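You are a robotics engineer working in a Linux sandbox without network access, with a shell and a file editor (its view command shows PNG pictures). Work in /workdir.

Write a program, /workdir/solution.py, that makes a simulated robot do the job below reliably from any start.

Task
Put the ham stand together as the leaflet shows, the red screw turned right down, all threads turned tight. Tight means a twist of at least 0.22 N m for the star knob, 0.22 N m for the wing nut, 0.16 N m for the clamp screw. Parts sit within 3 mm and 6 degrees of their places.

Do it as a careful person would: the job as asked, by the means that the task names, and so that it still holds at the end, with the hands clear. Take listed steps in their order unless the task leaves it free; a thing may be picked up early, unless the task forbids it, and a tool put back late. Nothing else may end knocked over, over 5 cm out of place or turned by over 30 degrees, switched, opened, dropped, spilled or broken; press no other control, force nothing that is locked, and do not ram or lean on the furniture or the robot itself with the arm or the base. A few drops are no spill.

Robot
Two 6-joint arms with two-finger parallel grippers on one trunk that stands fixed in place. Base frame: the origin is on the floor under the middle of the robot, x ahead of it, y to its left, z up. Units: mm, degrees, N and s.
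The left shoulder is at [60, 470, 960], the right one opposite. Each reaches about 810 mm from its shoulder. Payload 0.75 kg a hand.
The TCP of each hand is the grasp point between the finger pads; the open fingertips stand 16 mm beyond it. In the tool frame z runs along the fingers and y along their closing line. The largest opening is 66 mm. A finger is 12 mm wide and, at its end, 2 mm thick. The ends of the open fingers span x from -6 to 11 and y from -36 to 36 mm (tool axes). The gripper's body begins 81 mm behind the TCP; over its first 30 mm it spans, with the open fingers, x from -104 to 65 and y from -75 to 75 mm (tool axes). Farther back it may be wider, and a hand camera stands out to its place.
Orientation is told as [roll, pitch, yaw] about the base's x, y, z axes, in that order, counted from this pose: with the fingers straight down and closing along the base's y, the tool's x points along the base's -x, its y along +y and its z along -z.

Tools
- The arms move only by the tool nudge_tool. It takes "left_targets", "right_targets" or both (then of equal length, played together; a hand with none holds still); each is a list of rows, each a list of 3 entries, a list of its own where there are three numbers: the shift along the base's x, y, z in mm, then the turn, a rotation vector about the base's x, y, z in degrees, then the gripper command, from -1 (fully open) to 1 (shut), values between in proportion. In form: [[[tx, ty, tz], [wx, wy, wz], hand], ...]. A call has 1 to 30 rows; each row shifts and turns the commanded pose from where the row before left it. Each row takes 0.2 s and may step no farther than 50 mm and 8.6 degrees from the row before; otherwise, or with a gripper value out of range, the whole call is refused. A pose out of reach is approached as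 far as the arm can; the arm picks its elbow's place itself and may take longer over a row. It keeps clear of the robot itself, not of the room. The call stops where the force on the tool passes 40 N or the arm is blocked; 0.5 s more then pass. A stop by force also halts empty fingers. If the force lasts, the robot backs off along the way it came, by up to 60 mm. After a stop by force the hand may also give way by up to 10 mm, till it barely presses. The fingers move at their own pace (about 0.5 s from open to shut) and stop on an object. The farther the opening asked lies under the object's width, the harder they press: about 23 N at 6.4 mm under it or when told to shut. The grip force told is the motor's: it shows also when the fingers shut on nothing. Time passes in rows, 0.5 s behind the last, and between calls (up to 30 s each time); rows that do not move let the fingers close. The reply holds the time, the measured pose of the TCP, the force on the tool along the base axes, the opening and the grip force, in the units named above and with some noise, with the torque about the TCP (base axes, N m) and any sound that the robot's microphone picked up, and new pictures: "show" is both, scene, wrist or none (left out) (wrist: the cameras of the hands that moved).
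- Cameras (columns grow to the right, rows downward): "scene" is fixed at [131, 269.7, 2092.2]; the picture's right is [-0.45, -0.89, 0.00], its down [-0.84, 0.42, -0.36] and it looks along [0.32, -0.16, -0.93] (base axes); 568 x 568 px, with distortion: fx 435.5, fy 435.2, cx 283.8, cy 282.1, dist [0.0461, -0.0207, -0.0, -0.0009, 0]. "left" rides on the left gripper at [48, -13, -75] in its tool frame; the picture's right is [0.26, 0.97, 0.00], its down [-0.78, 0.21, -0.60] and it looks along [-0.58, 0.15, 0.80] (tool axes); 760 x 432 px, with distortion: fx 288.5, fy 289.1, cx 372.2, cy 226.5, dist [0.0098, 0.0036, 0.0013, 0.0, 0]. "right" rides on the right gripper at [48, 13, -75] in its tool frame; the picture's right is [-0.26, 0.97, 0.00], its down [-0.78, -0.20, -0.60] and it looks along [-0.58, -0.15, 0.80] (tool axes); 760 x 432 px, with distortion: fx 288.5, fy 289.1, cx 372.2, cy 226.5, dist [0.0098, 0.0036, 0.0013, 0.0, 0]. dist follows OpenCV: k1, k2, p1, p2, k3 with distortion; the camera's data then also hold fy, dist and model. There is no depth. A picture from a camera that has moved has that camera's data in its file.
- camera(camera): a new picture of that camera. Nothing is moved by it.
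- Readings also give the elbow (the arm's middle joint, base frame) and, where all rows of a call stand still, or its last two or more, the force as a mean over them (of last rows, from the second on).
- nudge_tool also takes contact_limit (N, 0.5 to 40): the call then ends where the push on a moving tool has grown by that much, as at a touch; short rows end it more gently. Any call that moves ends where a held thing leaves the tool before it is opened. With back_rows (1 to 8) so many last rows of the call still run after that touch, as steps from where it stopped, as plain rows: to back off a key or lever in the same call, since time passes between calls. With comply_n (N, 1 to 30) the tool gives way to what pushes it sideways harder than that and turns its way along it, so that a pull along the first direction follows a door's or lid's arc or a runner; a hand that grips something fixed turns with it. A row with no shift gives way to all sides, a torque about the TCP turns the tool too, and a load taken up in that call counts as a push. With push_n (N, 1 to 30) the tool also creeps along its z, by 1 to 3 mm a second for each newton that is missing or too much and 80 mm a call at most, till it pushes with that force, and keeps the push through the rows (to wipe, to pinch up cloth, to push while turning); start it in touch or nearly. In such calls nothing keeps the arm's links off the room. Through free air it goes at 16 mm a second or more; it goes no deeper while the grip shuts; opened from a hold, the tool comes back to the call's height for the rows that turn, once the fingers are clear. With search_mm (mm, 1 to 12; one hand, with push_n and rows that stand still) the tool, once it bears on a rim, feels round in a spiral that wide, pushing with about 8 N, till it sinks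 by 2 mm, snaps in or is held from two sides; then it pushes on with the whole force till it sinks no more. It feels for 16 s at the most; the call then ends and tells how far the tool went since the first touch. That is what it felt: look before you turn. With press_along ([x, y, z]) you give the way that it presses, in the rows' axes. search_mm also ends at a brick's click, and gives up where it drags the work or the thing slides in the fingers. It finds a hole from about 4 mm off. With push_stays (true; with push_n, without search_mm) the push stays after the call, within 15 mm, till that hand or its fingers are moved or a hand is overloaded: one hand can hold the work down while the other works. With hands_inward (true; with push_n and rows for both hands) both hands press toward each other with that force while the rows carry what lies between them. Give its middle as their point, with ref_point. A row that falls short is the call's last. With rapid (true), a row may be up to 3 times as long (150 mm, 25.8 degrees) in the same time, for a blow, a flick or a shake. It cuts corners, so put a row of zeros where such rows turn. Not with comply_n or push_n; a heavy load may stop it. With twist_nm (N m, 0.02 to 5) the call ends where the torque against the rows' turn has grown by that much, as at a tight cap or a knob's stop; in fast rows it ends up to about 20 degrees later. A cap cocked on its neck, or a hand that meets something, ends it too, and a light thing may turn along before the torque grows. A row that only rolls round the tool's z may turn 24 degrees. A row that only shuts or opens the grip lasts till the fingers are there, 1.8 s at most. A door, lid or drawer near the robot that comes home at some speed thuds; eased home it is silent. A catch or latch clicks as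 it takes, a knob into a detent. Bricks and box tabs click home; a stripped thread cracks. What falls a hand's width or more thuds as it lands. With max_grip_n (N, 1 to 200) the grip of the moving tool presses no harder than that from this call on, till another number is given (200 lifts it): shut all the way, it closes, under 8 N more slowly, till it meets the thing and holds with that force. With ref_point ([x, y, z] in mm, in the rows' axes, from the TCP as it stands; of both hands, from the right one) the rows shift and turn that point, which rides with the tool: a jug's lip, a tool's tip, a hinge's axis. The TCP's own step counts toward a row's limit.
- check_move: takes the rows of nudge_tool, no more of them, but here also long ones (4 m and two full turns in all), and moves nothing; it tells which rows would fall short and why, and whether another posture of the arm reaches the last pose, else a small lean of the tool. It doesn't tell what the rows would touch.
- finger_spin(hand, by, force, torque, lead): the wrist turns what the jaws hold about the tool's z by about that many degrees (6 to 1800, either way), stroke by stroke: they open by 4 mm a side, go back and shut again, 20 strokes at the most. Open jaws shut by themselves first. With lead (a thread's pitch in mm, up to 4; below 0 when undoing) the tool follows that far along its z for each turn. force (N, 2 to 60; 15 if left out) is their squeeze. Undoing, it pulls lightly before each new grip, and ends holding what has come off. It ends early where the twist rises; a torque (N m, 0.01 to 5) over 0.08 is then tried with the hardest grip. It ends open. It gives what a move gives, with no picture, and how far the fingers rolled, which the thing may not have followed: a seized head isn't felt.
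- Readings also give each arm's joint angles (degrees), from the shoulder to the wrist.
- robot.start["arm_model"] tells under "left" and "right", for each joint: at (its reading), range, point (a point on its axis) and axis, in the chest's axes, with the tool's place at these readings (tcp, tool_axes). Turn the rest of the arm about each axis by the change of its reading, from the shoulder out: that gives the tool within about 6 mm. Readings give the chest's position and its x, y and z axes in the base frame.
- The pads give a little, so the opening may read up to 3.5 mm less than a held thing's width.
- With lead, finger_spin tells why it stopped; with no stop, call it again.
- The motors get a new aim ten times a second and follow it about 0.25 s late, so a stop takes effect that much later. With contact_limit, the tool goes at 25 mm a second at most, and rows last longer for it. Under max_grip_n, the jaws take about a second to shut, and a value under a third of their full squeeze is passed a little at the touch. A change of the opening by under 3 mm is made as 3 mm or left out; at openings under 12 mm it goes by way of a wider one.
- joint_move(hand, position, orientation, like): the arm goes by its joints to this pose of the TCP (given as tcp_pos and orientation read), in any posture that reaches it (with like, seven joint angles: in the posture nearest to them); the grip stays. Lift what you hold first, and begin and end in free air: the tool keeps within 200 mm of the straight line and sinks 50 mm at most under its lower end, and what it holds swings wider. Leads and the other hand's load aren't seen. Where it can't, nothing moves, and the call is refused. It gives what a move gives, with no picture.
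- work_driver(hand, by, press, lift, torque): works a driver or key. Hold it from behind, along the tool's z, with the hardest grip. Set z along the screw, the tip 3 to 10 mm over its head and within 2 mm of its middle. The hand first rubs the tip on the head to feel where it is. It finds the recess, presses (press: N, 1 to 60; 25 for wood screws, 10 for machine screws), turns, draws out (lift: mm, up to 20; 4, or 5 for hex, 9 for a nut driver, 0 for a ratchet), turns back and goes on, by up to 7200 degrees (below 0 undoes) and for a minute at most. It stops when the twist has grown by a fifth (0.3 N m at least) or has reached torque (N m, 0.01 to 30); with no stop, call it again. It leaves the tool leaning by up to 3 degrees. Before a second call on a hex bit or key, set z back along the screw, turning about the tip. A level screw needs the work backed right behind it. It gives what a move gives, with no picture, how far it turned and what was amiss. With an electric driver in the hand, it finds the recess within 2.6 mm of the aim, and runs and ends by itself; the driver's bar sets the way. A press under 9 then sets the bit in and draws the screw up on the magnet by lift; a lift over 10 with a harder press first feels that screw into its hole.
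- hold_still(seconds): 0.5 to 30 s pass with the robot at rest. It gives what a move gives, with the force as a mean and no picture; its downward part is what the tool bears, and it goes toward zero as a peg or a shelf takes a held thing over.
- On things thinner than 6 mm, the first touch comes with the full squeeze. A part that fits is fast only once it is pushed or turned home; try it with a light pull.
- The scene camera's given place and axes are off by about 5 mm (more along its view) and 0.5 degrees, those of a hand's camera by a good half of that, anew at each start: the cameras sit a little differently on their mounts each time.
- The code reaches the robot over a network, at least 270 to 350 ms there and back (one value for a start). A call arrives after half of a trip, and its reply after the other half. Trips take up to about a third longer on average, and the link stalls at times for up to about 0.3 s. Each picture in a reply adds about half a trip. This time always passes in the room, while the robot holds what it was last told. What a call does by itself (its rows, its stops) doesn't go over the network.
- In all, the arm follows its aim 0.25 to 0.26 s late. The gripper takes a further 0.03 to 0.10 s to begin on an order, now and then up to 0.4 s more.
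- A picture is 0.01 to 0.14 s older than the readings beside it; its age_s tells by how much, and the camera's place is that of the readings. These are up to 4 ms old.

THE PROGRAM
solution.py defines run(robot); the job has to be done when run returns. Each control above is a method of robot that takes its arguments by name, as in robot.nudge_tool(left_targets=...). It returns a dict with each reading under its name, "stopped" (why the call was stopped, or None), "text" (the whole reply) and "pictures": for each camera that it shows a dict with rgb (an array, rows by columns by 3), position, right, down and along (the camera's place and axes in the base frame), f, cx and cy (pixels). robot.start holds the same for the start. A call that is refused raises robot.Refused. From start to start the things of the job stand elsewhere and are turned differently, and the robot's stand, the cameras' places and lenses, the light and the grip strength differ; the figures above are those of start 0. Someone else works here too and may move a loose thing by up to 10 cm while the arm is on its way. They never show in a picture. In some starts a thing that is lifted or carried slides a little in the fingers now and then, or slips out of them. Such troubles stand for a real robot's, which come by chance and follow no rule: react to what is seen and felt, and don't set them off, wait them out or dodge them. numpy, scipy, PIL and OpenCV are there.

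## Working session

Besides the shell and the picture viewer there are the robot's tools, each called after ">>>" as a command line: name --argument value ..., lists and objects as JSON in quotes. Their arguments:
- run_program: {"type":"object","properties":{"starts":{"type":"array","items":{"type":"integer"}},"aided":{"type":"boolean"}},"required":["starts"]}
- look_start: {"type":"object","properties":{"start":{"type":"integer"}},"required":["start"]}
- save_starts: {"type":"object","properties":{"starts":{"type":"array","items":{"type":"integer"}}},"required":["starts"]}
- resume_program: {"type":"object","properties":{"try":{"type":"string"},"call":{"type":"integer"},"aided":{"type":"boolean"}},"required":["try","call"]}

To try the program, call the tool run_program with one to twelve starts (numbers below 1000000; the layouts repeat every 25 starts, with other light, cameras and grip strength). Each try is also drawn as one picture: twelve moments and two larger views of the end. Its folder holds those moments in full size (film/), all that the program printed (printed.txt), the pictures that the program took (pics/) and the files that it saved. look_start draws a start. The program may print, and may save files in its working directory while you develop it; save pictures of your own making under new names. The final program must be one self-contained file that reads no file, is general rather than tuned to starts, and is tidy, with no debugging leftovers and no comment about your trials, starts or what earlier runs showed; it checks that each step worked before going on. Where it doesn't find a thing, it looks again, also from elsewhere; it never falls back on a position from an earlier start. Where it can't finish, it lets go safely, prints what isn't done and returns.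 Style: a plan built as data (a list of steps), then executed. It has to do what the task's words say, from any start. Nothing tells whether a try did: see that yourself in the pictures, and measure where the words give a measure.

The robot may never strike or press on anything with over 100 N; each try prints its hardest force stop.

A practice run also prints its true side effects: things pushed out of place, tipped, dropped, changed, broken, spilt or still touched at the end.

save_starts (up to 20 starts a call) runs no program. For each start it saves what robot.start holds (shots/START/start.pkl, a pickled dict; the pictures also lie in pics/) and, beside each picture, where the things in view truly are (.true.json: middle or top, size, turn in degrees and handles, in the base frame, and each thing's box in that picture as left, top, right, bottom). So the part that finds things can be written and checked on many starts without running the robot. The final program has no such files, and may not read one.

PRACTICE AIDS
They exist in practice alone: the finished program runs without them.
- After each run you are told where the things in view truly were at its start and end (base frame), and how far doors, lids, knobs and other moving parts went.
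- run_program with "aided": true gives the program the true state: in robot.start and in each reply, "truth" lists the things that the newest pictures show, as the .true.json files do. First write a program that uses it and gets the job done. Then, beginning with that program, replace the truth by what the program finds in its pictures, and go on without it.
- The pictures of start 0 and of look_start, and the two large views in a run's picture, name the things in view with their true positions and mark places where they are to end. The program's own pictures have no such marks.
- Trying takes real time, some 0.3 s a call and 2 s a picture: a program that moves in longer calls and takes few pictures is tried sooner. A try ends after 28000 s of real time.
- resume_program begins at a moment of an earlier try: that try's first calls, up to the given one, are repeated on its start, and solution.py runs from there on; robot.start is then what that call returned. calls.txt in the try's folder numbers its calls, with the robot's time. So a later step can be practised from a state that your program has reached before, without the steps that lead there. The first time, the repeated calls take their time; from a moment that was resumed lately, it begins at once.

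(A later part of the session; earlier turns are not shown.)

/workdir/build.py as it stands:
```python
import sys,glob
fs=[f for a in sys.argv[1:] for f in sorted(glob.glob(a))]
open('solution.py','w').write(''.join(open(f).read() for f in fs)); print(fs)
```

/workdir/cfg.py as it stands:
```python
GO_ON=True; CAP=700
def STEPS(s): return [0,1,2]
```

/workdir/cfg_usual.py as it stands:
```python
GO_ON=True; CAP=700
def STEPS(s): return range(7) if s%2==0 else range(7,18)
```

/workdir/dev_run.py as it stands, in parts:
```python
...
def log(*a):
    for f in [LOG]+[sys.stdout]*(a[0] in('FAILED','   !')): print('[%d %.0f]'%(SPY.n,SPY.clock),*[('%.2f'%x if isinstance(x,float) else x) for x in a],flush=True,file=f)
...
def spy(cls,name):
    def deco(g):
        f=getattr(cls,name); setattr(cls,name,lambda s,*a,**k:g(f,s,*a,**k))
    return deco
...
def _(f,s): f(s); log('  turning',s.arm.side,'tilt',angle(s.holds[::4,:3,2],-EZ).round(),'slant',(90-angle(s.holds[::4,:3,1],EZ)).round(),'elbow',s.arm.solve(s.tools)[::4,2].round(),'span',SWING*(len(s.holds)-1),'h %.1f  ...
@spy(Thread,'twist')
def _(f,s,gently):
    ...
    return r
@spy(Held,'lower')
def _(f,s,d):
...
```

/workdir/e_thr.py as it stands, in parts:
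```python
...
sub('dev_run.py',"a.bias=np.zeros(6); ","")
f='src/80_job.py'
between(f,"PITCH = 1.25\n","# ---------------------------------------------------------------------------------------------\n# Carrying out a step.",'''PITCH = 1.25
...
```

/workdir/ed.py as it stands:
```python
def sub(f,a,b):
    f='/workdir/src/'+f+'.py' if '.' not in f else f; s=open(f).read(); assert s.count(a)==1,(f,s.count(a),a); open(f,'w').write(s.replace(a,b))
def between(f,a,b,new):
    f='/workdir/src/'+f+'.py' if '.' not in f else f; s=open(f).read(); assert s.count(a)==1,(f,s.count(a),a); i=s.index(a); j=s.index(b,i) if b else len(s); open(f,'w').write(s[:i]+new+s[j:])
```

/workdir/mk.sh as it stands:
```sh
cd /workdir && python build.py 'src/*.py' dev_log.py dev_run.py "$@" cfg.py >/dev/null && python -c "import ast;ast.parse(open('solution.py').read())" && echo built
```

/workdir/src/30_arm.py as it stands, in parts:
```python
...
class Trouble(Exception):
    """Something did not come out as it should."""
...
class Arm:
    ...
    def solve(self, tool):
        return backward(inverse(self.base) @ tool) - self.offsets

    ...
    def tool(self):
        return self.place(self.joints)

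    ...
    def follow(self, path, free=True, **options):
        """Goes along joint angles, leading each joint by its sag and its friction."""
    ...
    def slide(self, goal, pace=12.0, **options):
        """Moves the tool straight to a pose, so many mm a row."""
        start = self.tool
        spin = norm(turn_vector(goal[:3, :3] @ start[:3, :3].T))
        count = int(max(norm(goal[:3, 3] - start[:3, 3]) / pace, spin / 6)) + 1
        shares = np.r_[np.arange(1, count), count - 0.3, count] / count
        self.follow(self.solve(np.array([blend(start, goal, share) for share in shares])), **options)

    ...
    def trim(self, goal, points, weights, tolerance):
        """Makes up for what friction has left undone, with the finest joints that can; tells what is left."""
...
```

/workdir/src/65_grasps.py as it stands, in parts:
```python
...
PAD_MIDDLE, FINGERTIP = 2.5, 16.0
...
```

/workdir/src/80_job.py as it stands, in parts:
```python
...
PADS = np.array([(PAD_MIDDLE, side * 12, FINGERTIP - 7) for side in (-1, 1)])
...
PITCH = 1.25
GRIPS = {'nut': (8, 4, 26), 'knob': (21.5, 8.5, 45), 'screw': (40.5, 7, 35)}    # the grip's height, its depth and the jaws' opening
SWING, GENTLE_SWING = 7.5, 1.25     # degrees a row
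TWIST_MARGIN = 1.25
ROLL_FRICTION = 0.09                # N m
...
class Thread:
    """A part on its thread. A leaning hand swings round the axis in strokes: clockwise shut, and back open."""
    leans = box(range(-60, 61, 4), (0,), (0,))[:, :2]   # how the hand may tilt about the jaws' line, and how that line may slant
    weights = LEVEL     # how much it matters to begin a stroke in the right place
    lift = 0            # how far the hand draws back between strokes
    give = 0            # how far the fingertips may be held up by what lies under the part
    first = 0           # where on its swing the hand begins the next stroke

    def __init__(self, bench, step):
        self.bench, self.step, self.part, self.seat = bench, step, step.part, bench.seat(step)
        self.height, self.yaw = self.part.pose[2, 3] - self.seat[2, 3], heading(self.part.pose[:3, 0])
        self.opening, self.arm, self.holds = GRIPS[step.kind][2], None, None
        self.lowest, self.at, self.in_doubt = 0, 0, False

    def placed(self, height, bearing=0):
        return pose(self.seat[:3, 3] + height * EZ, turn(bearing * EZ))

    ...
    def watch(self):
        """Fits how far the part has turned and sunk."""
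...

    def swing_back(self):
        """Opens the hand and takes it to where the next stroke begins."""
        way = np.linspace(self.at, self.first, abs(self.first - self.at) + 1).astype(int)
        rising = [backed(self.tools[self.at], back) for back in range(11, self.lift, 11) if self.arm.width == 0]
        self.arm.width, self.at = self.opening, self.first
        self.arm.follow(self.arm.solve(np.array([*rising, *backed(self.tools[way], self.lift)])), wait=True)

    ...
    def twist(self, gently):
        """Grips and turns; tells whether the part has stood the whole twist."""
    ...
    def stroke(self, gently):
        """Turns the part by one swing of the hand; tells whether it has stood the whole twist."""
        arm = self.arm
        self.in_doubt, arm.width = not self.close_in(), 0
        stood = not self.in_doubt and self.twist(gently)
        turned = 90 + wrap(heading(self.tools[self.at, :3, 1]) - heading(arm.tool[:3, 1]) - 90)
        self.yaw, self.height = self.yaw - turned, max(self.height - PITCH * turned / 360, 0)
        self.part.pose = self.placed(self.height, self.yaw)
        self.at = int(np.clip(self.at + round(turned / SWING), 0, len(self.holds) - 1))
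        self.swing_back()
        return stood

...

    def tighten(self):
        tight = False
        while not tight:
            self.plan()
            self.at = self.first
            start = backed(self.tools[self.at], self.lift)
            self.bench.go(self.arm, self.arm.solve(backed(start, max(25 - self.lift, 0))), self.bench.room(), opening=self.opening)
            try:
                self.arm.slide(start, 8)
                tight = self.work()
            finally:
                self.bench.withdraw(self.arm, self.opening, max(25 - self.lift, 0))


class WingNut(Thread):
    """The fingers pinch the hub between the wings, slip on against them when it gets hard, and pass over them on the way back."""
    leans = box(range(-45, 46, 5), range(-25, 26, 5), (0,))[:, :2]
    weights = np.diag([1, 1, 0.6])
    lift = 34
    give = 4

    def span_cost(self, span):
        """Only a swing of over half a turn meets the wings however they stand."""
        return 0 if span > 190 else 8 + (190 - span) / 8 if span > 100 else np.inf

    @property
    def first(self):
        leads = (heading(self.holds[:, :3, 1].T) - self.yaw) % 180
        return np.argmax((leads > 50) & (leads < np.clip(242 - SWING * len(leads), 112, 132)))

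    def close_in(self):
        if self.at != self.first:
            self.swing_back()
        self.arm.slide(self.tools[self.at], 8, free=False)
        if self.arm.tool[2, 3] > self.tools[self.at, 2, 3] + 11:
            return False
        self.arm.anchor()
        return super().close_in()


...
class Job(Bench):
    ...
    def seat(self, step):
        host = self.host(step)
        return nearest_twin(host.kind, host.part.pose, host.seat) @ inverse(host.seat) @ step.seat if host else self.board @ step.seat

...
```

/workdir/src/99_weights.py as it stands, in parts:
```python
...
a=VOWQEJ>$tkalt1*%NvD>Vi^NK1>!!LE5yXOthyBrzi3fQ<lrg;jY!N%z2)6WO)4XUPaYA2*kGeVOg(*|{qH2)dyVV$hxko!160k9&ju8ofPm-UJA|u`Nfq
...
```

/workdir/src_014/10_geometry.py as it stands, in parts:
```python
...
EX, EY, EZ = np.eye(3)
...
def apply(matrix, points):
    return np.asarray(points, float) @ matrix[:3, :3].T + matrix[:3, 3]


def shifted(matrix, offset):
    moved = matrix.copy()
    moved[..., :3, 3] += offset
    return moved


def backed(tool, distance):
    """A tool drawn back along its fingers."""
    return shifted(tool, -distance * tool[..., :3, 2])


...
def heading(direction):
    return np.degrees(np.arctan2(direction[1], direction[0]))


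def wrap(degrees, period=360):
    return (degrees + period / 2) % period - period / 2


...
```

>>> resume_program --try "019_start8" --call 200 --aided true

```text
start 8: the program ran to its end; ended at 627 s after 105 calls; force stops 0; side effects: none; picture: runs/021_start8/film.png
truly, at the start (base frame, mm): column foot ring middle [408.0, 270.0, 913.0], turned -90.0 degrees; turned column middle [626.0, 359.0, 940.0], turned -56.0 degrees; spacer sleeve middle [631.0, 283.0, 915.0], turned 132.0 degrees; steady pin middle [543.0, -270.0, 946.0], turned -90.0 degrees; column foot ring middle [607.0, 489.0, 905.0], turned 104.0 degrees; turned column middle [666.0, 99.0, 940.0], turned 91.0 degrees; spacer sleeve middle [430.0, 497.0, 923.0], turned -103.0 degrees; steady pin middle [543.0, -325.0, 946.0], turned -90.0 degrees; notched yoke middle [476.0, 305.0, 922.0], turned -90.0 degrees; clamp bar middle [476.0, 470.0, 921.0], turned -90.0 degrees; cradle foot middle [471.0, -310.0, 929.0], turned -90.0 degrees; ham cradle middle [516.0, -501.0, 936.0], turned 116.0 degrees; drip dish middle [376.0, -433.0, 917.0], turned 85.0 degrees; star knob middle [548.0, 539.0, 921.0], turned 131.0 degrees; wing nut middle [356.0, -332.0, 908.0], turned 145.0 degrees; star knob middle [486.0, 579.0, 913.0], turned -62.0 degrees
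truly, at the end (base frame, mm): column foot ring middle [408.0, 270.0, 913.0], turned -90.0 degrees; turned column middle [626.0, 359.0, 940.0], turned -56.0 degrees; spacer sleeve middle [631.0, 283.0, 915.0], turned 132.0 degrees; steady pin middle [543.0, -270.0, 946.0], turned -90.0 degrees; column foot ring middle [607.0, 489.0, 905.0], turned 104.0 degrees; turned column middle [666.0, 99.0, 940.0], turned 91.0 degrees; spacer sleeve middle [430.0, 497.0, 923.0], turned -103.0 degrees; steady pin middle [543.0, -325.0, 946.0], turned -90.0 degrees; notched yoke middle [476.0, 305.0, 922.0], turned -90.0 degrees; clamp bar middle [476.0, 470.0, 921.0], turned -90.0 degrees; cradle foot middle [472.0, -144.0, 947.0], turned 180.0 degrees; ham cradle middle [516.0, -501.0, 936.0], turned 116.0 degrees; drip dish middle [376.0, -433.0, 917.0], turned 85.0 degrees; star knob middle [548.0, 539.0, 921.0], turned 131.0 degrees; wing nut middle [429.0, -145.0, 957.0], turned -126.0 degrees; star knob middle [486.0, 579.0, 913.0], turned -62.0 degrees
solution.py", line 3962, in _
    if r or gently or M>.17 or x['stopped'] or s.part.kind=='nut': log('  stroke','slow'*gently,s.at,'by %.0f'%(90+wrap(heading(T[:3,1])-heading(a.tool[:3,1])-90)),r,'open',a.opening,'M %.2f'%M,'F',a.force,p(T),p(a.tool),(x['stopped'] or '')[8:50])
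                                                                                  ~~~~~~^~~~~~~
TypeError: can't multiply sequence by non-int of type 'numpy.bool'
 ['run', 'do', 'tighten', 'work', 'stroke']
[303 620] FAILED TypeError("can't multiply sequence by non-int of type 'numpy.bool'") Traceback (most recent call last):
  File "solution.py", line 3996, in run
    try: job.do(step)
         ~~~~~~^^^^^^
  File "solution.py", line 2077, in do
    (WingNut if step.kind == 'nut' else Thread)(self, step).tighten()
    ~~~~~~~~~~~~~~~~~~~~~~~~~~~~~~~~~~~~~~~~~~~~~~~~~~~~~~~~~~~~~~~^^
  File "solution.py", line 3907, in <lambda>
    f=getattr(cls,name); setattr(cls,name,lambda s,*a,**k:g(f,s,*a,**k))
                                                          ~^^^^^^^^^^^^
  File "solution.py", line 3956, in _
    def _(f,s): checkpoint([CUR[0]]+LEFT[0]); f(s)
                                              ~^^^
  File "solution.py", line 2025, in tighten
    tight = self.work()
  File "solution.py", line 2009, in work
    stood = (stood + 1) * self.stroke(gently=stood > 0)
                          ~~~~~~~~~~~^^^^^^^^^^^^^^^^^^
  File "solution.py", line 3907, in <lambda>
    f=getattr(cls,name); setattr(cls,name,lambda s,*a,**k:g(f,s,*a,**k))
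                                                          ~^^^^^^^^^^^^
  File "solution.py", line 3966, in _
    r=f(s,gently)
  File "solution.py", line 1997, in stroke
    stood = not self.in_doubt and self.twist(gently)
                                  ~~~~~~~~~~^^^^^^^^
  File "solution.py", line 3907, in <lambda>
    f=getattr(cls,name); setattr(cls,name,lambda s,*a,**k:g(f,s,*a,**k))
                                                          ~^^^^^^^^^^^^
  File "solution.py", line 3962, in _
    if r or gently or M>.17 or x['stopped'] or s.part.kind=='nut': log('  stroke','slow'*gently,s.at,'by %.0f'%(90+wrap(heading(T[:3,1])-heading(a.tool[:3,1])-90)),r,'open',a.opening,'M %.2f'%M,'F',a.force,p(T),p(a.tool),(x['stopped'] or '')[8:50])
                                                                                  ~~~~~~^~~~~~~
TypeError: can't multiply sequence by non-int of type 'numpy.bool'
 ['run', 'do', 'tighten', 'work', 'stroke']
```

```bash
cd /workdir; sed -i "s/'slow'\*gently/'slow'*bool(gently)/" dev_run.py; grep -v '^ \|^Type' runs/021_start8/log.txt | cut -c1-210 | head -60; ps aux | grep -c "train.py net5"
```

```text
[200 403] resume /workdir/runs/019_start8/ck_403.2.pkl
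[200 403] STEP 1 far wing nut
[204 409]   board [ 0.  -0.5 -0.8]  yaw -0.21
[208 416]   board [-0.5 -0.4 -0.6]  yaw -0.08
[208 416]   confirm v3 True 0.68/0.78 (0.1 -0.2 7.6|-1 -4 -131) truth-160.3-186.5-49.6 tilt 89/0
[209 419] CHECKPOINT next [1] cpu 2 mem 202
[209 419]   turning right tilt [ 5.  6.  7. 10. 10. 10. 10.] slant [-5. -5. -3.  0.  0.  0.  0.] elbow [43. 43. 45. 49. 53. 53. 47.] span 195.00 h 7.6 to 0.0
[214 434]   stroke  13 by 97 False open 14.20 M 0.08 F [-7.1 -5.8 -3.5] [-0.5  0.  -0.3] [-1.   0.8 -1.9] 
[224 456] FAILED TypeError("can't multiply sequence by non-int of type 'numpy.bool'") Traceback (most recent call last):
[226 464] CHECKPOINT next [2] cpu 2 mem 216
[226 464] STEP 2 near wing nut
[230 475]   board [-0.6  0.5 -0.4]  yaw -0.16
[232 481]   locate v6 True moved 2.3 0.47/0.57 truth-1.3+0.8-0.3 tilt 89/88
[234 489]   locate v7 True moved 3.4 0.67/0.76 truth+1.0-1.1+0.3 tilt 89/93
[234 489]   pick right at [-118. -331.    8.] cost 16.4 pinch 1 tilt 46 hold (8.4 14.6 5.0|-30 -110 110)
[243 500]   hold v8 open 9.6/10.0 shift(tool) [ 0.3 -0.3  0.1] [ 0.  0. -0.] 0.62/0.84 truth+1.4-0.6+0.2 tilt 89/93
[245 505]   hold v9 open 9.6/10.0 shift(tool) [-0.5  0.  -0.2] [-0. -0.  0.] 0.70/0.77 truth+1.6-1.4+0.1 tilt 28/32
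[245 505]   put down (-73.9 -270.4 13.2|34 12 97) fall 0.00 cost 13.9
[247 509]   let go at (-72.5 -271.4 11.8|34 12 97) F [-0.4 -0.8  4.7]
[252 517]   locate v10 True moved 3.9 0.71/0.77 truth+0.6-0.7+0.1 tilt 0/0
[254 522]   locate v11 True moved 0.3 0.64/0.72 truth+0.4-0.5+0.2 tilt 0/0
[254 522]   pick right at [ -72. -271.   18.] cost 4.9 pinch 0 tilt 0 hold (2.5 0.0 19.0|0 180 0)
[271 542]   hold v12 open 14.8/16.0 shift(tool) [-0.7  0.1 -0.4] [-0. -0.  0.] 0.69/0.78 truth+0.7+0.1-0.3 tilt 1/1
[274 555]   hold v13 open 14.8/16.0 shift(tool) [ 0.3 -0.   0.2] [-0.  0. -0.] 0.62/0.73 truth+0.5-0.0+0.3 tilt 0/0
[274 555]   board [-0.9 -0.1 -0.3]  yaw -0.16
[283 567]   enter True calls 9 tilt 0 off (-0.6 -0.6 -3.0|0 0 1) F [-0.7 -0.3  2.6]
[284 567]   hold v14 open 14.8/16.0 shift(tool) [ 0.1 -0.   0.1] [0. 0. 0.] 0.56/0.72 truth+0.5-0.5+0.5 tilt 0/1
[285 573]   let go at (-45.4 -145.0 48.0|-1 1 46) F [-8.5 -6.  -2.2]
[292 585]   board [-0.5  0.4 -0.5]  yaw -0.09
[292 585]   confirm v16 True 0.65/0.75 (0.0 0.1 6.9|0 -0 -131) truth+0.7-0.5+0.7 tilt 0/0
[293 587] CHECKPOINT next [2] cpu 11 mem 299
[293 587]   turning right tilt [0. 0. 0. 0. 0. 0. 0.] slant [0. 0. 0. 0. 0. 0. 0.] elbow [67. 67. 67. 67. 67. 68. 68.] span 195.00 h 6.9 to 0.0
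[297 601]   stroke  3 by 172 False open 14.20 M 0.08 F [3.3 4.4 0.7] [-0.2 -0.1 -0.6] [-0.1 -0.5 -1.6] 
[303 620] FAILED TypeError("can't multiply sequence by non-int of type 'numpy.bool'") Traceback (most recent call last):
[305 627] CHECKPOINT next [] cpu 12 mem 299
3
```

```bash
cd /workdir; sh mk.sh
```

```text
built
```

>>> resume_program --try "019_start8" --call 200 --aided true

```text
start 8: the program ran to its end; ended at 1162 s after 284 calls; force stops 0; side effects: none; picture: runs/022_start8/film.png
truly, at the start (base frame, mm): column foot ring middle [408.0, 270.0, 913.0], turned -90.0 degrees; turned column middle [626.0, 359.0, 940.0], turned -56.0 degrees; spacer sleeve middle [631.0, 283.0, 915.0], turned 132.0 degrees; steady pin middle [543.0, -270.0, 946.0], turned -90.0 degrees; column foot ring middle [607.0, 489.0, 905.0], turned 104.0 degrees; turned column middle [666.0, 99.0, 940.0], turned 91.0 degrees; spacer sleeve middle [430.0, 497.0, 923.0], turned -103.0 degrees; steady pin middle [543.0, -325.0, 946.0], turned -90.0 degrees; notched yoke middle [476.0, 305.0, 922.0], turned -90.0 degrees; clamp bar middle [476.0, 470.0, 921.0], turned -90.0 degrees; cradle foot middle [471.0, -310.0, 929.0], turned -90.0 degrees; ham cradle middle [516.0, -501.0, 936.0], turned 116.0 degrees; drip dish middle [376.0, -433.0, 917.0], turned 85.0 degrees; star knob middle [548.0, 539.0, 921.0], turned 131.0 degrees; wing nut middle [356.0, -332.0, 908.0], turned 145.0 degrees; star knob middle [486.0, 579.0, 913.0], turned -62.0 degrees
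truly, at the end (base frame, mm): column foot ring middle [408.0, 270.0, 913.0], turned -90.0 degrees; turned column middle [626.0, 359.0, 940.0], turned -56.0 degrees; spacer sleeve middle [631.0, 283.0, 915.0], turned 132.0 degrees; steady pin middle [543.0, -270.0, 946.0], turned -90.0 degrees; column foot ring middle [607.0, 489.0, 905.0], turned 104.0 degrees; turned column middle [666.0, 99.0, 940.0], turned 91.0 degrees; spacer sleeve middle [430.0, 497.0, 923.0], turned -103.0 degrees; steady pin middle [543.0, -325.0, 946.0], turned -90.0 degrees; notched yoke middle [476.0, 305.0, 922.0], turned -90.0 degrees; clamp bar middle [476.0, 470.0, 921.0], turned -90.0 degrees; cradle foot middle [473.0, -144.0, 947.0], turned -180.0 degrees; ham cradle middle [516.0, -501.0, 936.0], turned 116.0 degrees; drip dish middle [376.0, -433.0, 917.0], turned 85.0 degrees; star knob middle [548.0, 539.0, 921.0], turned 131.0 degrees; wing nut middle [429.0, -145.0, 951.0], turned -69.0 degrees; star knob middle [486.0, 579.0, 913.0], turned -62.0 degrees
```

```bash
cd /workdir; cut -c1-200 runs/022_start8/log.txt | head -90; cat runs/022_start8/printed.txt | tail -5; ls runs/022_start8
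```

```text
[200 403] resume /workdir/runs/019_start8/ck_403.2.pkl
[200 403] STEP 1 far wing nut
[204 410]   board [-0.2 -0.4 -0.7]  yaw -0.08
[208 417]   board [-0.5 -0.3 -0.6]  yaw -0.06
[208 417]   confirm v3 True 0.74/0.80 (0.1 -0.1 7.6|-1 -2 -131) truth-160.4-186.7-49.6 tilt 89/0
[209 419] CHECKPOINT next [1] cpu 2 mem 208
[209 419]   turning right tilt [ 5.  6.  7. 10. 10. 10. 10.] slant [-5. -5. -3.  0.  0.  0.  0.] elbow [43. 43. 45. 49. 53. 52. 47.] span 195.00 h 7.6 to 0.0
[214 434]   stroke  13 by 97 False open 14.20 M 0.08 F [-8.3 -6.  -2.3] [-0.7  0.2  0.1] [-0.5  0.4 -0.6] 
[218 450]   stroke  2 by 180 False open 13.90 M 0.05 F [-5.4 -5.3  0.4] [0.3 0.1 1.3] [-1.4  1.1  0.8] 
[222 467]   stroke  2 by 180 False open 14.20 M 0.09 F [-6.8 -6.5 -0.3] [-0.1 -0.   0.1] [-0.7  0.8 -0.1] 
[226 483]   stroke  2 by 180 False open 14.20 M 0.08 F [-7.8 -5.2 -0.6] [-0.6  0.   0.8] [-0.5  0.8  0.3] 
[228 490]   thread v4 z 5.4->6.2 yaw -47->-53 0.72/0.68 truth-160.4-186.7-48.3 tilt 89/0
[233 503]   stroke  3 by 172 False open 14.20 M 0.13 F [-7.1 -6.2  0.1] [-0.3  0.6 -1.4] [-0.8  0.7 -1.9] 
[237 519]   stroke  2 by 180 False open 13.90 M 0.07 F [-5.7 -5.7  0.4] [-0.2 -0.   1.2] [-1.1  0.9  0.7] 
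[244 538]   stroke  1 by 187 False open 14.20 M 0.05 F [-6.3 -4.9  0.4] [ 0.1 -0.2 -0.8] [-0.8  0.6 -1.1] 
[247 554]   stroke  2 by 180 False open 13.90 M 0.09 F [-8.8 -6.4  0.3] [-0.3 -0.7  0.6] [-1.3  0.8  0.6] 
[249 560]   thread v5 z 3.7->4.7 yaw -51->-50 0.65/0.64 truth-160.4-186.7-46.8 tilt 89/0
[254 572]   stroke  2 by 179 False open 13.90 M 0.05 F [-5.8 -5.1 -0.4] [ 0.1  0.7 -0.5] [-1.3  0.9 -0.7] 
[261 592]   stroke  2 by 180 False open 14.20 M 0.09 F [-6.6 -4.7 -0.2] [-0.6 -0.1 -3.5] [-0.7  0.5 -3.4] 
[266 609]   stroke  2 by 180 False open 13.90 M 0.06 F [-8.  -6.2 -0.2] [0.1 0.8 0.5] [-0.8  1.2  0.9] 
[276 632]   stroke  2 by 179 False open 13.90 M 0.05 F [-6.7 -5.4  0.7] [ 0.5  1.  -0.2] [-0.6  1.4 -1.3] 
[278 640]   thread v6 z 2.2->2.3 yaw -48->-51 0.46/0.59 truth-160.4-186.7-44.3 tilt 89/0
[280 649]   stroke  2 by 136 True open 14.80 M -0.01 F [ 0.1 -0.5  0.2] [ 0.4 -0.5 -0.6] [-1.   0.4 -0.2] in row 21 (right hand): the torque grew by
[283 659]   blocked
[284 659]   thread v7 z 1.8->2.3 yaw 174->-134 0.40/0.73 truth-160.4-186.7-44.3 tilt 89/0
[288 670]   stroke  13 by 54 True open 14.20 M -0.07 F [2.3 0.7 3.4] [-0.3  0.4 -0.9] [-1.3  0.6 -1.1] in row 10 (right hand): the torque grew by
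[291 680]   blocked
[292 680]   thread v8 z 2.1->2.8 yaw 172->-135 0.34/0.72 truth-160.4-186.7-44.8 tilt 89/0
[297 692]   stroke  14 by 51 True open 14.80 M -0.00 F [4.  2.3 4.7] [ 0.6  0.3 -0.9] [ 0.2  0.6 -2.4] in row 9 (right hand): the torque grew by 
[300 702]   blocked
[301 702]   thread v9 z 2.6->2.5 yaw 174->-138 0.42/0.71 truth-160.4-186.7-44.5 tilt 89/0
[305 713]   stroke  14 by 46 True open 14.20 M -0.08 F [3.3 3.1 4.9] [-0.6  0.7 -0.2] [-2.8  0.2 -3.6] in row 9 (right hand): the torque grew by 
[308 723]   blocked
[309 723]   thread v10 z 2.3->3.2 yaw 177->-140 0.43/0.71 truth-160.4-186.7-45.2 tilt 89/0
[315 737]   stroke  14 by 55 True open 14.50 M -0.04 F [2.9 1.5 3.9] [ 0.6 -0.   0.9] [0.6 0.7 0.2] in row 10 (right hand): the torque grew by
[322 751]   stroke slow 0 by -2 True open 20.00 M 0.60 F [-4.1 -3.6  1. ] [0.2 0.6 3.5] [-1.8 -0.6  3.9] in row 1 (right hand): the torque grew by 
[330 764]   board [-0.5  0.2 -0.4]  yaw -0.03
[330 764]   confirm v12 True 0.72/0.84 (-0.7 0.4 0.1|-2 1 -145) truth-160.4-187.2-42.5 tilt 89/0
[331 766] CHECKPOINT next [2] cpu 5 mem 230
[331 766] STEP 2 near wing nut
[335 773]   board [-0.7  0.5 -0.9]  yaw -0.26
[337 781]   locate v15 True moved 2.6 0.68/0.74 truth-0.4+0.5-0.0 tilt 89/92
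[339 787]   locate v16 True moved 1.8 0.55/0.75 truth+0.1-0.2+0.2 tilt 89/95
[339 787]   pick right at [-117. -332.    8.] cost 17.3 pinch 1 tilt 46 hold (8.4 14.6 5.0|-30 -110 110)
[348 799]   hold v17 open 9.6/10.0 shift(tool) [-0.4 -0.2 -0.2] [ 0.  0. -0.] 0.60/0.81 truth+0.2+0.2+0.4 tilt 92/95
[350 805]   hold v18 open 9.6/10.0 shift(tool) [-0.6  0.2 -0.3] [-0. -0. -0.] 0.64/0.73 truth+1.5-0.4+0.1 tilt 31/32
[350 805]   put down (-73.9 -270.4 13.2|34 12 97) fall 0.00 cost 15.4
[352 810]   let go at (-72.3 -269.7 11.5|34 12 97) F [-0.4  0.2  4.6]
[357 818]   locate v19 True moved 2.4 0.66/0.77 truth+0.9-0.8+0.3 tilt 0/0
[359 823]   locate v20 True moved 0.3 0.56/0.74 truth+0.7-0.6+0.3 tilt 0/0
[359 823]   pick right at [ -74. -268.   18.] cost 5.8 pinch 0 tilt 0 hold (2.5 0.0 19.0|0 180 0)
[372 839]   hold v21 open 14.8/16.0 shift(tool) [-0.2  0.1 -0.1] [ 0. -0.  0.] 0.68/0.79 truth+0.3+0.5+0.3 tilt 0/1
[375 850]   hold v22 open 14.8/16.0 shift(tool) [ 0.3 -0.2  0.1] [-0.  0. -0.] 0.67/0.79 truth+0.4-0.7+0.8 tilt 1/1
[375 850]   board [-0.6  0.2 -0.7]  yaw -0.23
[380 859]   enter True calls 5 tilt 0 off (-0.4 -0.8 -4.3|-0 -0 0) F [-0.7  0.1  5.9]
[381 859]   hold v23 open 14.8/16.0 shift(tool) [ 0.  -0.2 -0. ] [0. 0. 0.] 0.60/0.78 truth+0.2-0.7+0.3 tilt 0/0
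[382 865]   let go at (-44.3 -144.7 47.5|-1 0 15) F [-6.2 -4.3  0. ]
[389 877]   board [ 0.2  0.2 -0.5]  yaw -0.10
[389 877]   confirm v25 True 0.75/0.85 (0.3 -0.2 7.3|-0 -1 16) truth+0.0-0.3+0.4 tilt 0/0
[390 879] CHECKPOINT next [2] cpu 15 mem 298
[390 879]   turning right tilt [0. 0. 0. 0. 0. 0. 0.] slant [0. 0. 0. 0. 0. 0. 0.] elbow [68. 68. 67. 67. 67. 67. 67.] span 195.00 h 7.3 to 0.0
[395 901]   stroke  0 by 195 False open 14.20 M 0.11 F [5.3 3.9 1.9] [-0.7 -0.3 -0. ] [ 0.6 -0.2 -1.1] 
[399 918]   stroke  0 by 195 False open 14.20 M 0.11 F [ 2.2  1.7 -0.2] [-0.4 -0.1  1.1] [-1.  -0.1  0.1] 
[403 935]   stroke  0 by 195 False open 14.20 M 0.11 F [1.1 0.  0.4] [-0.4  0.2  1.6] [ 0.8 -0.3  0.7] 
[411 956]   stroke  1 by 186 False open 13.90 M 0.12 F [1.4 1.6 0.7] [ 0.3  0.8 -0.2] [-0.2  0.3 -0.6] 
[413 963]   thread v26 z 4.7->5.0 yaw -35->8 0.54/0.67 truth+0.0-0.3+0.7 tilt 0/0
[418 976]   stroke  0 by 194 False open 14.20 M 0.05 F [5.7 4.1 0.8] [ 0.2  0.  -1.7] [-0.1 -0.1 -1.9] 
[423 993]   stroke  0 by 194 False open 14.20 M 0.11 F [ 3.8  2.7 -1.5] [ 0.4 -0.  -0.3] [ 0.5 -0.1 -1.3] 
[429 1012]   stroke  0 by 194 False open 14.20 M 0.11 F [4.2 3.2 1.1] [-0.1 -0.8 -1.1] [ 0.2 -0.3 -1.8] 
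[433 1029]   stroke  2 by 180 False open 13.90 M 0.10 F [ 3.3  3.7 -0.6] [0.3 0.2 0. ] [-0.1 -0.1 -1.5] 
[435 1035]   thread v27 z 2.4->2.8 yaw -35->8 0.52/0.72 truth+0.0-0.3-0.1 tilt 0/0
[442 1050]   stroke  0 by 195 False open 13.90 M 0.07 F [3.9 3.9 0.2] [-0.2  0.3  0.6] [-0.5  0.1  0.7] 
[448 1069]   stroke  0 by 195 False open 14.20 M 0.07 F [ 1.2  0.9 -4.4] [ 0.5  0.5 -1.3] [ 0.3  0.1 -1.7] 
[453 1087]   stroke  0 by 195 False open 14.20 M 0.08 F [4.8 4.2 1.8] [0.7 0.1 1.3] [ 0.2 -0.1  0.5] 
[457 1102]   stroke  2 by 78 True open 14.80 M -0.11 F [0.8 1.6 1.5] [-0.2  0.5  1.2] [-0.3  0.4  0.1] in row 13 (right hand): the torque grew by
[459 1104]   thread v28 z 0.5->0.5 yaw 65->121 0.34/0.64 truth+0.0-0.3+0.3 tilt 0/0
[463 1119]   stroke slow 5 by 37 False open 14.20 M 0.05 F [-2.6 -1.4 -1.1] [0.  0.1 0.5] [ 0.2 -1.1  0.2] 
[470 1130]   stroke  10 by 21 True open 14.50 M -0.07 F [-0.1  1.   2.6] [ 1.1 -0.3  2.2] [0.3 0.  2.1] in row 5 (right hand): the torque grew by 
[473 1139]   stroke slow 13 by 8 True open 15.10 M 0.10 F [1.1 1.  1.6] [-0.3  0.3  1.2] [-0.1  0.2  0.7] in row 10 (right hand): the torque grew by
[481 1151]   board [-0.2 -0.  -0.5]  yaw -0.11
[481 1151]   confirm v30 True 0.52/0.68 (0.4 1.0 0.3|-0 -0 112) truth+0.4-0.0+0.3 tilt 0/0
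[482 1153] CHECKPOINT next [] cpu 18 mem 299
calls.txt
ck_1153.2.pkl
ck_418.9.pkl
ck_765.9.pkl
ck_878.9.pkl
film
film.png
log.txt
pics
printed.txt
rec.pkl
solution.py
v000.jpg
v001.jpg
v002.jpg
v003.jpg
v004.jpg
v005.jpg
v006.jpg
v007.jpg
v008.jpg
v009.jpg
v010.jpg
v011.jpg
v012.jpg
v013.jpg
v014.jpg
v015.jpg
v016.jpg
v017.jpg
v018.jpg
v019.jpg
v020.jpg
v021.jpg
v022.jpg
v023.jpg
v024.jpg
v025.jpg
v026.jpg
v027.jpg
v028.jpg
v029.jpg
v030.jpg
```

```bash
cd /workdir; cat > e_thr2.py <<'E'
from ed import *
f='src/80_job.py'
between(f,"    def swing_back(self):","    def tighten(self):",'''    def swing_back(self, is_down):
        """Opens the hand and takes it to where the next stroke begins."""
        way = np.linspace(self.at, self.first, abs(self.first - self.at) + 1).astype(int)
        rising = [backed(self.tools[self.at], back) for back in range(11, self.lift * is_down, 11)]
        self.arm.width, self.at = self.opening, self.first
        self.arm.follow(self.arm.solve(np.array([*rising, *backed(self.tools[way], self.lift)])), wait=True)

    def close_in(self):
        """Brings the open fingers round the part; tells whether they got there."""
        return self.arm.trim(self.tools[self.at], PADS, self.weights, 1.1) < 4

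    @property
    def turned(self):
        """How far the hand has swung since the stroke began."""
        return 90 + wrap(heading(self.tools[self.at, :3, 1]) - heading(self.arm.tool[:3, 1]) - 90)

    def resists(self, path):
        """Goes along a path with shut fingers; tells whether the part has stood the whole twist."""
        arm, arm.width = self.arm, 0
        try:
            arm.follow(path, free=False, wait=True, twist_nm=TWIST_MARGIN * self.step.twist)
        except Stopped as stop:
            if stop.is_twist or stop.is_slip:
                return stop.is_twist
            raise
        return -arm.torque @ arm.tool[:3, 2] > self.step.twist + ROLL_FRICTION

    def stroke(self):
        """One swing; as the hand recoils from a sudden stop, it comes up to it once more, slowly. Tells whether the stop was firm."""
        tools = self.tools[self.at:]
        path = self.arm.solve(shifted(tools, -np.outer(np.minimum(np.arange(len(tools)) * SWING * PITCH / 360, self.height), EZ)))
        fine = np.linspace(path[:-1], path[1:], round(SWING / GENTLE_SWING), endpoint=False, axis=1).reshape(-1, 6)
        return self.resists(path[1:]) and self.resists(fine[np.clip(round(self.turned / GENTLE_SWING), 0, len(fine) - 1):][:25])

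    def work(self):
        """Strokes as far down as planned; tells whether the part has stood the twist twice running, hardly turning between."""
        stood = tight = False
        for count in range(1, int(2.5 * 360 * (self.height + 3) / PITCH / SWING / len(self.holds)) + 6):
            is_in = self.close_in()
            if is_in:
                before, stood, turned = stood, self.stroke(), self.turned
                tight = before and stood and turned < self.slack
                self.yaw, self.height = self.yaw - turned, max(self.height - PITCH * turned / 360, 0)
                self.part.pose = self.placed(self.height, self.yaw)
                self.at = int(np.clip(self.at + round(turned / SWING), 0, len(self.holds) - 1))
            self.swing_back(True)
            if tight or self.height < self.lowest:
                return tight
            if count % 4 == 0 or stood or not is_in:
                self.watch()
        raise Trouble('it does not come tight')

''')
sub(f,"            self.swing_back()\n        self.arm.slide(self.tools[self.at], 8, free=False)","            self.swing_back(False)\n        self.arm.slide(self.tools[self.at], 8, free=False)")
sub(f,"self.lowest, self.at, self.in_doubt = 0, 0, False","self.lowest, self.at = 0, 0")
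sub(f,"    first = 0           # where on its swing the hand begins the next stroke\n","    first = 0           # where on its swing the hand begins the next stroke\n    slack = 30          # how far the hand may swing before a tight part stops it\n")
sub(f,"    give = 4\n","    give = 4\n    slack = 100\n")
f='dev_run.py'
between(f,"@spy(Thread,'twist')","@spy(Held,'lower')",'''@spy(Thread,'resists')
def _(f,s,path):
    T=s.arm.tool; slow=s.arm.width==0; r=f(s,path); x=SPY.log[-1][3]; a=s.arm; M=a.torque@-a.tool[:3,2]; p=lambda T:(apply(T,(PAD_MIDDLE,0,FINGERTIP-GRIPS[s.part.kind][1]))-s.seat[:3,3]-(s.height+GRIPS[s.part.kind][0])*EZ).round(1)
    if r or slow or M>.17 or x['stopped'] or abs(p(T)).max()>3 or abs(p(a.tool)).max()>4: log('  stroke','slow' if slow else '',s.at,'to %.0f'%s.turned,r,'open',a.opening,'M %.2f'%M,'F',a.force,p(T),p(a.tool),(x['stopped'] or '')[0:7],(x['stopped'] or '')[22:40])
    return r
@spy(Thread,'work')
def _(f,s):
    g=s.close_in
    def c():
        r=g()
        if not r: log('  blocked',s.at,(s.arm.tool-s.tools[s.at])[:3,3].round(1))
        return r
    s.close_in=c
    try: return f(s)
    finally: del s.close_in
''')
E
cat ed.py; python e_thr2.py; grep -n "def tighten" -B3 src/80_job.py | head; grep -n "spy(Held,'lower')" dev_run.py; OPENBLAS_NUM_THREADS=1 python export.py net5.pkl.ema 0.1; tail -2 train5.log; cp cfg_usual.py cfg.py; sh mk.sh; cat tthr.py
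```

```text
def sub(f,a,b):
    f='/workdir/src/'+f+'.py' if '.' not in f else f; s=open(f).read(); assert s.count(a)==1,(f,s.count(a),a); open(f,'w').write(s.replace(a,b))
def between(f,a,b,new):
    f='/workdir/src/'+f+'.py' if '.' not in f else f; s=open(f).read(); assert s.count(a)==1,(f,s.count(a),a); i=s.index(a); j=s.index(b,i) if b else len(s); open(f,'w').write(s[:i]+new+s[j:])
278-                self.watch()
279-        raise Trouble('it does not come tight')
280-
281:    def tighten(self):
94:@spy(Held,'lower')
207071 179705
36000 [0.6536 0.0406] [0.2392 0.0138] 9249
38000 [0.6471 0.0409] [0.226 0.014] 9714
built
from lay import *
for l in (range(25) if sys.argv[1]=='all' else eval('[%s]'%sys.argv[1])):
    out=[]; t=time.time()
    for k,hs in ((1,[7.5]),(2,[7.5]),(15,[6.5]),(16,[6.5]),(17,[20.5])):
        if len(sys.argv)>2 and str(k) not in sys.argv[2].split(','): continue
        b=bench_at(l,k+1); st=PLAN[k]; st.part.pose=shifted(st.seat,hs[0]*EZ); T=(WingNut if k<3 else Thread)(b,st)
        try:
            s=''
            while T.height>0:
                T.plan(); tl=angle(T.holds[:,:3,2],-EZ); sl=abs(90-angle(T.holds[:,:3,1],EZ))
                s+=' %s t%.0f-%.0f s%.0f/%.0f/%.0f e%.0f:%d(%.0f)>%d'%(T.arm.side[0],tl.min(),tl.max(),sl[0],sl.max(),sl[-1],T.arm.solve(T.tools)[:,2].min(),SWING*(len(T.holds)-1),b.room(st.part).risk(T.arm,T.placed(T.lowest+T.give)@T.holds,T.opening).max(),T.lowest); T.height=T.lowest
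            out.append(s)
        except Trouble as e: out.append('NONE')
    print(l,LAY[l]['W'][:2].astype(int),' |'.join(out),'%.0fs'%(time.time()-t),flush=True)
```

```bash
cd /workdir; export OPENBLAS_NUM_THREADS=1; python - <<'E'
from ed import *
sub('80_job',"        arm, arm.width = self.arm, 0\n        try:\n            arm.follow(path, free=False, wait=True, twist_nm","        arm = self.arm\n        arm.width = 0\n        try:\n            arm.follow(path, free=False, wait=True, twist_nm")
E
sh mk.sh; timeout 560 python tthr.py all 15,16,17
```

```text
built
0 [523   0]  l t48-55 s0/0/0 e34:105(1)>0 | l t36-39 s0/0/0 e40:135(1)>0 | l t36-44 s0/0/0 e36:112(3)>12 l t28-43 s0/0/0 e37:75(3)>8 l t28-40 s0/0/0 e34:75(5)>4 l t24-39 s0/0/0 e34:67(5)>0 2s
1 [473   0]  l t44-47 s0/0/0 e35:120(1)>0 | l t24-24 s0/0/0 e44:142(1)>0 | l t20-39 s0/0/0 e39:120(3)>8 l t16-35 s0/0/0 e39:82(3)>4 l t16-32 s0/0/0 e38:82(5)>0 1s
2 [423 100]  l t20-20 s0/0/0 e44:157(1)>0 | l t4-4 s0/0/0 e69:180(0)>0 | l t8-8 s0/0/0 e54:105(2)>0 1s
3 [473  50]  l t40-40 s0/0/0 e42:120(1)>0 | l t20-20 s0/0/0 e46:165(1)>0 | l t16-28 s0/0/0 e44:82(4)>0 1s
4 [423 -50]  l t40-47 s0/0/0 e40:120(1)>0 | l t24-24 s0/0/0 e43:142(1)>0 | l t20-39 s0/0/0 e40:120(3)>8 l t16-35 s0/0/0 e41:82(5)>4 l t16-32 s0/0/0 e40:75(5)>0 1s
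5 [423 100]  l t16-16 s0/0/0 e44:165(1)>0 | l t0-0 s0/0/0 e70:180(0)>0 | l t4-4 s0/0/0 e55:105(2)>0 1s
6 [423 100]  l t20-20 s0/0/0 e45:157(1)>0 | l t4-4 s0/0/0 e69:180(0)>0 | l t4-4 s0/0/0 e54:105(2)>0 1s
7 [573  50]  l t48-59 s0/0/0 e29:97(2)>0 | l t40-40 s0/0/0 e40:120(1)>0 | l t36-51 s0/0/0 e31:90(3)>12 l t36-43 s0/0/0 e33:75(5)>8 l t32-43 s0/0/0 e35:67(5)>4 l t28-39 s0/0/0 e27:60(5)>0 1s
8 [473   0]  l t40-44 s0/0/0 e37:120(1)>0 | l t28-28 s0/0/0 e44:157(1)>0 | l t20-32 s0/0/0 e42:120(3)>8 l t16-32 s0/0/0 e39:82(3)>4 l t16-32 s0/0/0 e41:82(5)>0 1s
9 [423   0]  l t36-36 s0/0/0 e40:135(1)>0 | l t16-16 s0/0/0 e47:180(1)>0 | l t12-24 s0/0/0 e41:90(5)>0 1s
10 [473 100]  l t32-35 s0/0/0 e42:142(1)>0 | l t4-4 s0/0/0 e58:180(0)>0 | l t8-12 s0/0/0 e42:97(2)>0 1s
11 [373 100]  l t8-8 s0/0/0 e55:180(0)>0 | l t0-0 s0/0/0 e78:180(0)>0 | l t4-4 s0/0/0 e66:105(2)>0 1s
12 [473   0]  l t44-47 s0/0/0 e35:120(1)>0 | l t24-24 s0/0/0 e43:142(1)>0 | l t20-39 s0/0/0 e38:120(3)>8 l t16-35 s0/0/0 e38:82(3)>4 l t16-32 s0/0/0 e37:82(5)>0 1s
13 [523 -50]  l t48-55 s0/0/0 e26:90(3)>0 | l t40-47 s0/0/0 e37:120(1)>0 | l t36-51 s0/0/0 e32:97(3)>12 l t36-48 s0/0/0 e32:67(5)>8 l t32-47 s0/0/0 e31:60(5)>4 l t32-43 s0/0/0 e38:45(5)>0 1s
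14 [423 100]  l t20-20 s0/0/0 e46:157(0)>0 | l t4-4 s0/0/0 e70:180(0)>0 | l t4-4 s0/0/0 e54:105(2)>0 1s
15 [423 100]  l t20-20 s0/0/0 e43:165(1)>0 | l t0-0 s0/0/0 e69:180(0)>0 | l t4-4 s0/0/0 e54:105(2)>0 1s
16 [523 -50]  l t48-56 s0/0/0 e26:90(3)>0 | l t40-47 s0/0/0 e37:120(1)>0 | l t36-51 s0/0/0 e32:97(3)>12 l t36-48 s0/0/0 e32:67(5)>8 l t32-47 s0/0/0 e31:60(5)>4 l t32-40 s0/0/0 e32:45(5)>0 1s
17 [423  50]  l t28-32 s0/0/0 e41:142(1)>0 | l t8-8 s0/0/0 e57:180(0)>0 | l t8-20 s0/0/0 e44:97(3)>0 1s
18 [473   0]  l t44-47 s0/0/0 e34:120(1)>0 | l t24-24 s0/0/0 e44:142(1)>0 | l t20-39 s0/0/0 e39:120(3)>8 l t16-35 s0/0/0 e39:82(3)>4 l t16-32 s0/0/0 e38:82(5)>0 1s
19 [373 200]  l t0-0 s0/0/0 e71:180(0)>0 | l t0-0 s0/0/0 e90:180(0)>0 | l t4-4 s0/0/0 e80:105(2)>0 1s
20 [423  50]  l t24-24 s0/0/0 e44:142(1)>0 | l t4-4 s0/0/0 e61:180(0)>0 | l t8-8 s0/0/0 e43:105(2)>0 1s
21 [523   0]  l t48-51 s0/0/0 e27:105(2)>0 | l t36-39 s0/0/0 e39:135(1)>0 | l t36-44 s0/0/0 e37:112(3)>12 l t28-47 s0/0/0 e31:82(4)>8 l t28-40 s0/0/0 e35:75(5)>4 l t24-39 s0/0/0 e35:67(5)>0 2s
22 [523  50]  l t48-48 s0/0/0 e35:112(1)>0 | l t28-32 s0/0/0 e43:142(1)>0 | l t24-39 s0/0/0 e38:90(3)>8 l t21-35 s0/0/0 e39:82(4)>4 l t20-32 s0/0/0 e37:75(4)>0 1s
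23 [473   0]  l t44-44 s0/0/0 e39:112(1)>0 | l t24-24 s0/0/0 e42:142(1)>0 | l t24-39 s0/0/0 e37:120(3)>8 l t20-35 s0/0/0 e37:82(4)>4 l t16-31 s0/0/0 e39:75(5)>0 1s
24 [423 100]  l t20-20 s0/0/0 e45:165(1)>0 | l t0-0 s0/0/0 e70:180(0)>0 | l t4-4 s0/0/0 e55:105(2)>0 1s
```

```bash
cd /workdir; pkill -f "train.py net5"; cp net5.pkl net5a.pkl; cp net5.pkl.ema net5a.ema; free -m | head -2
```

```text
               total        used        free      shared  buff/cache   available
Mem:            3984         981        2890          13         395        3002
```

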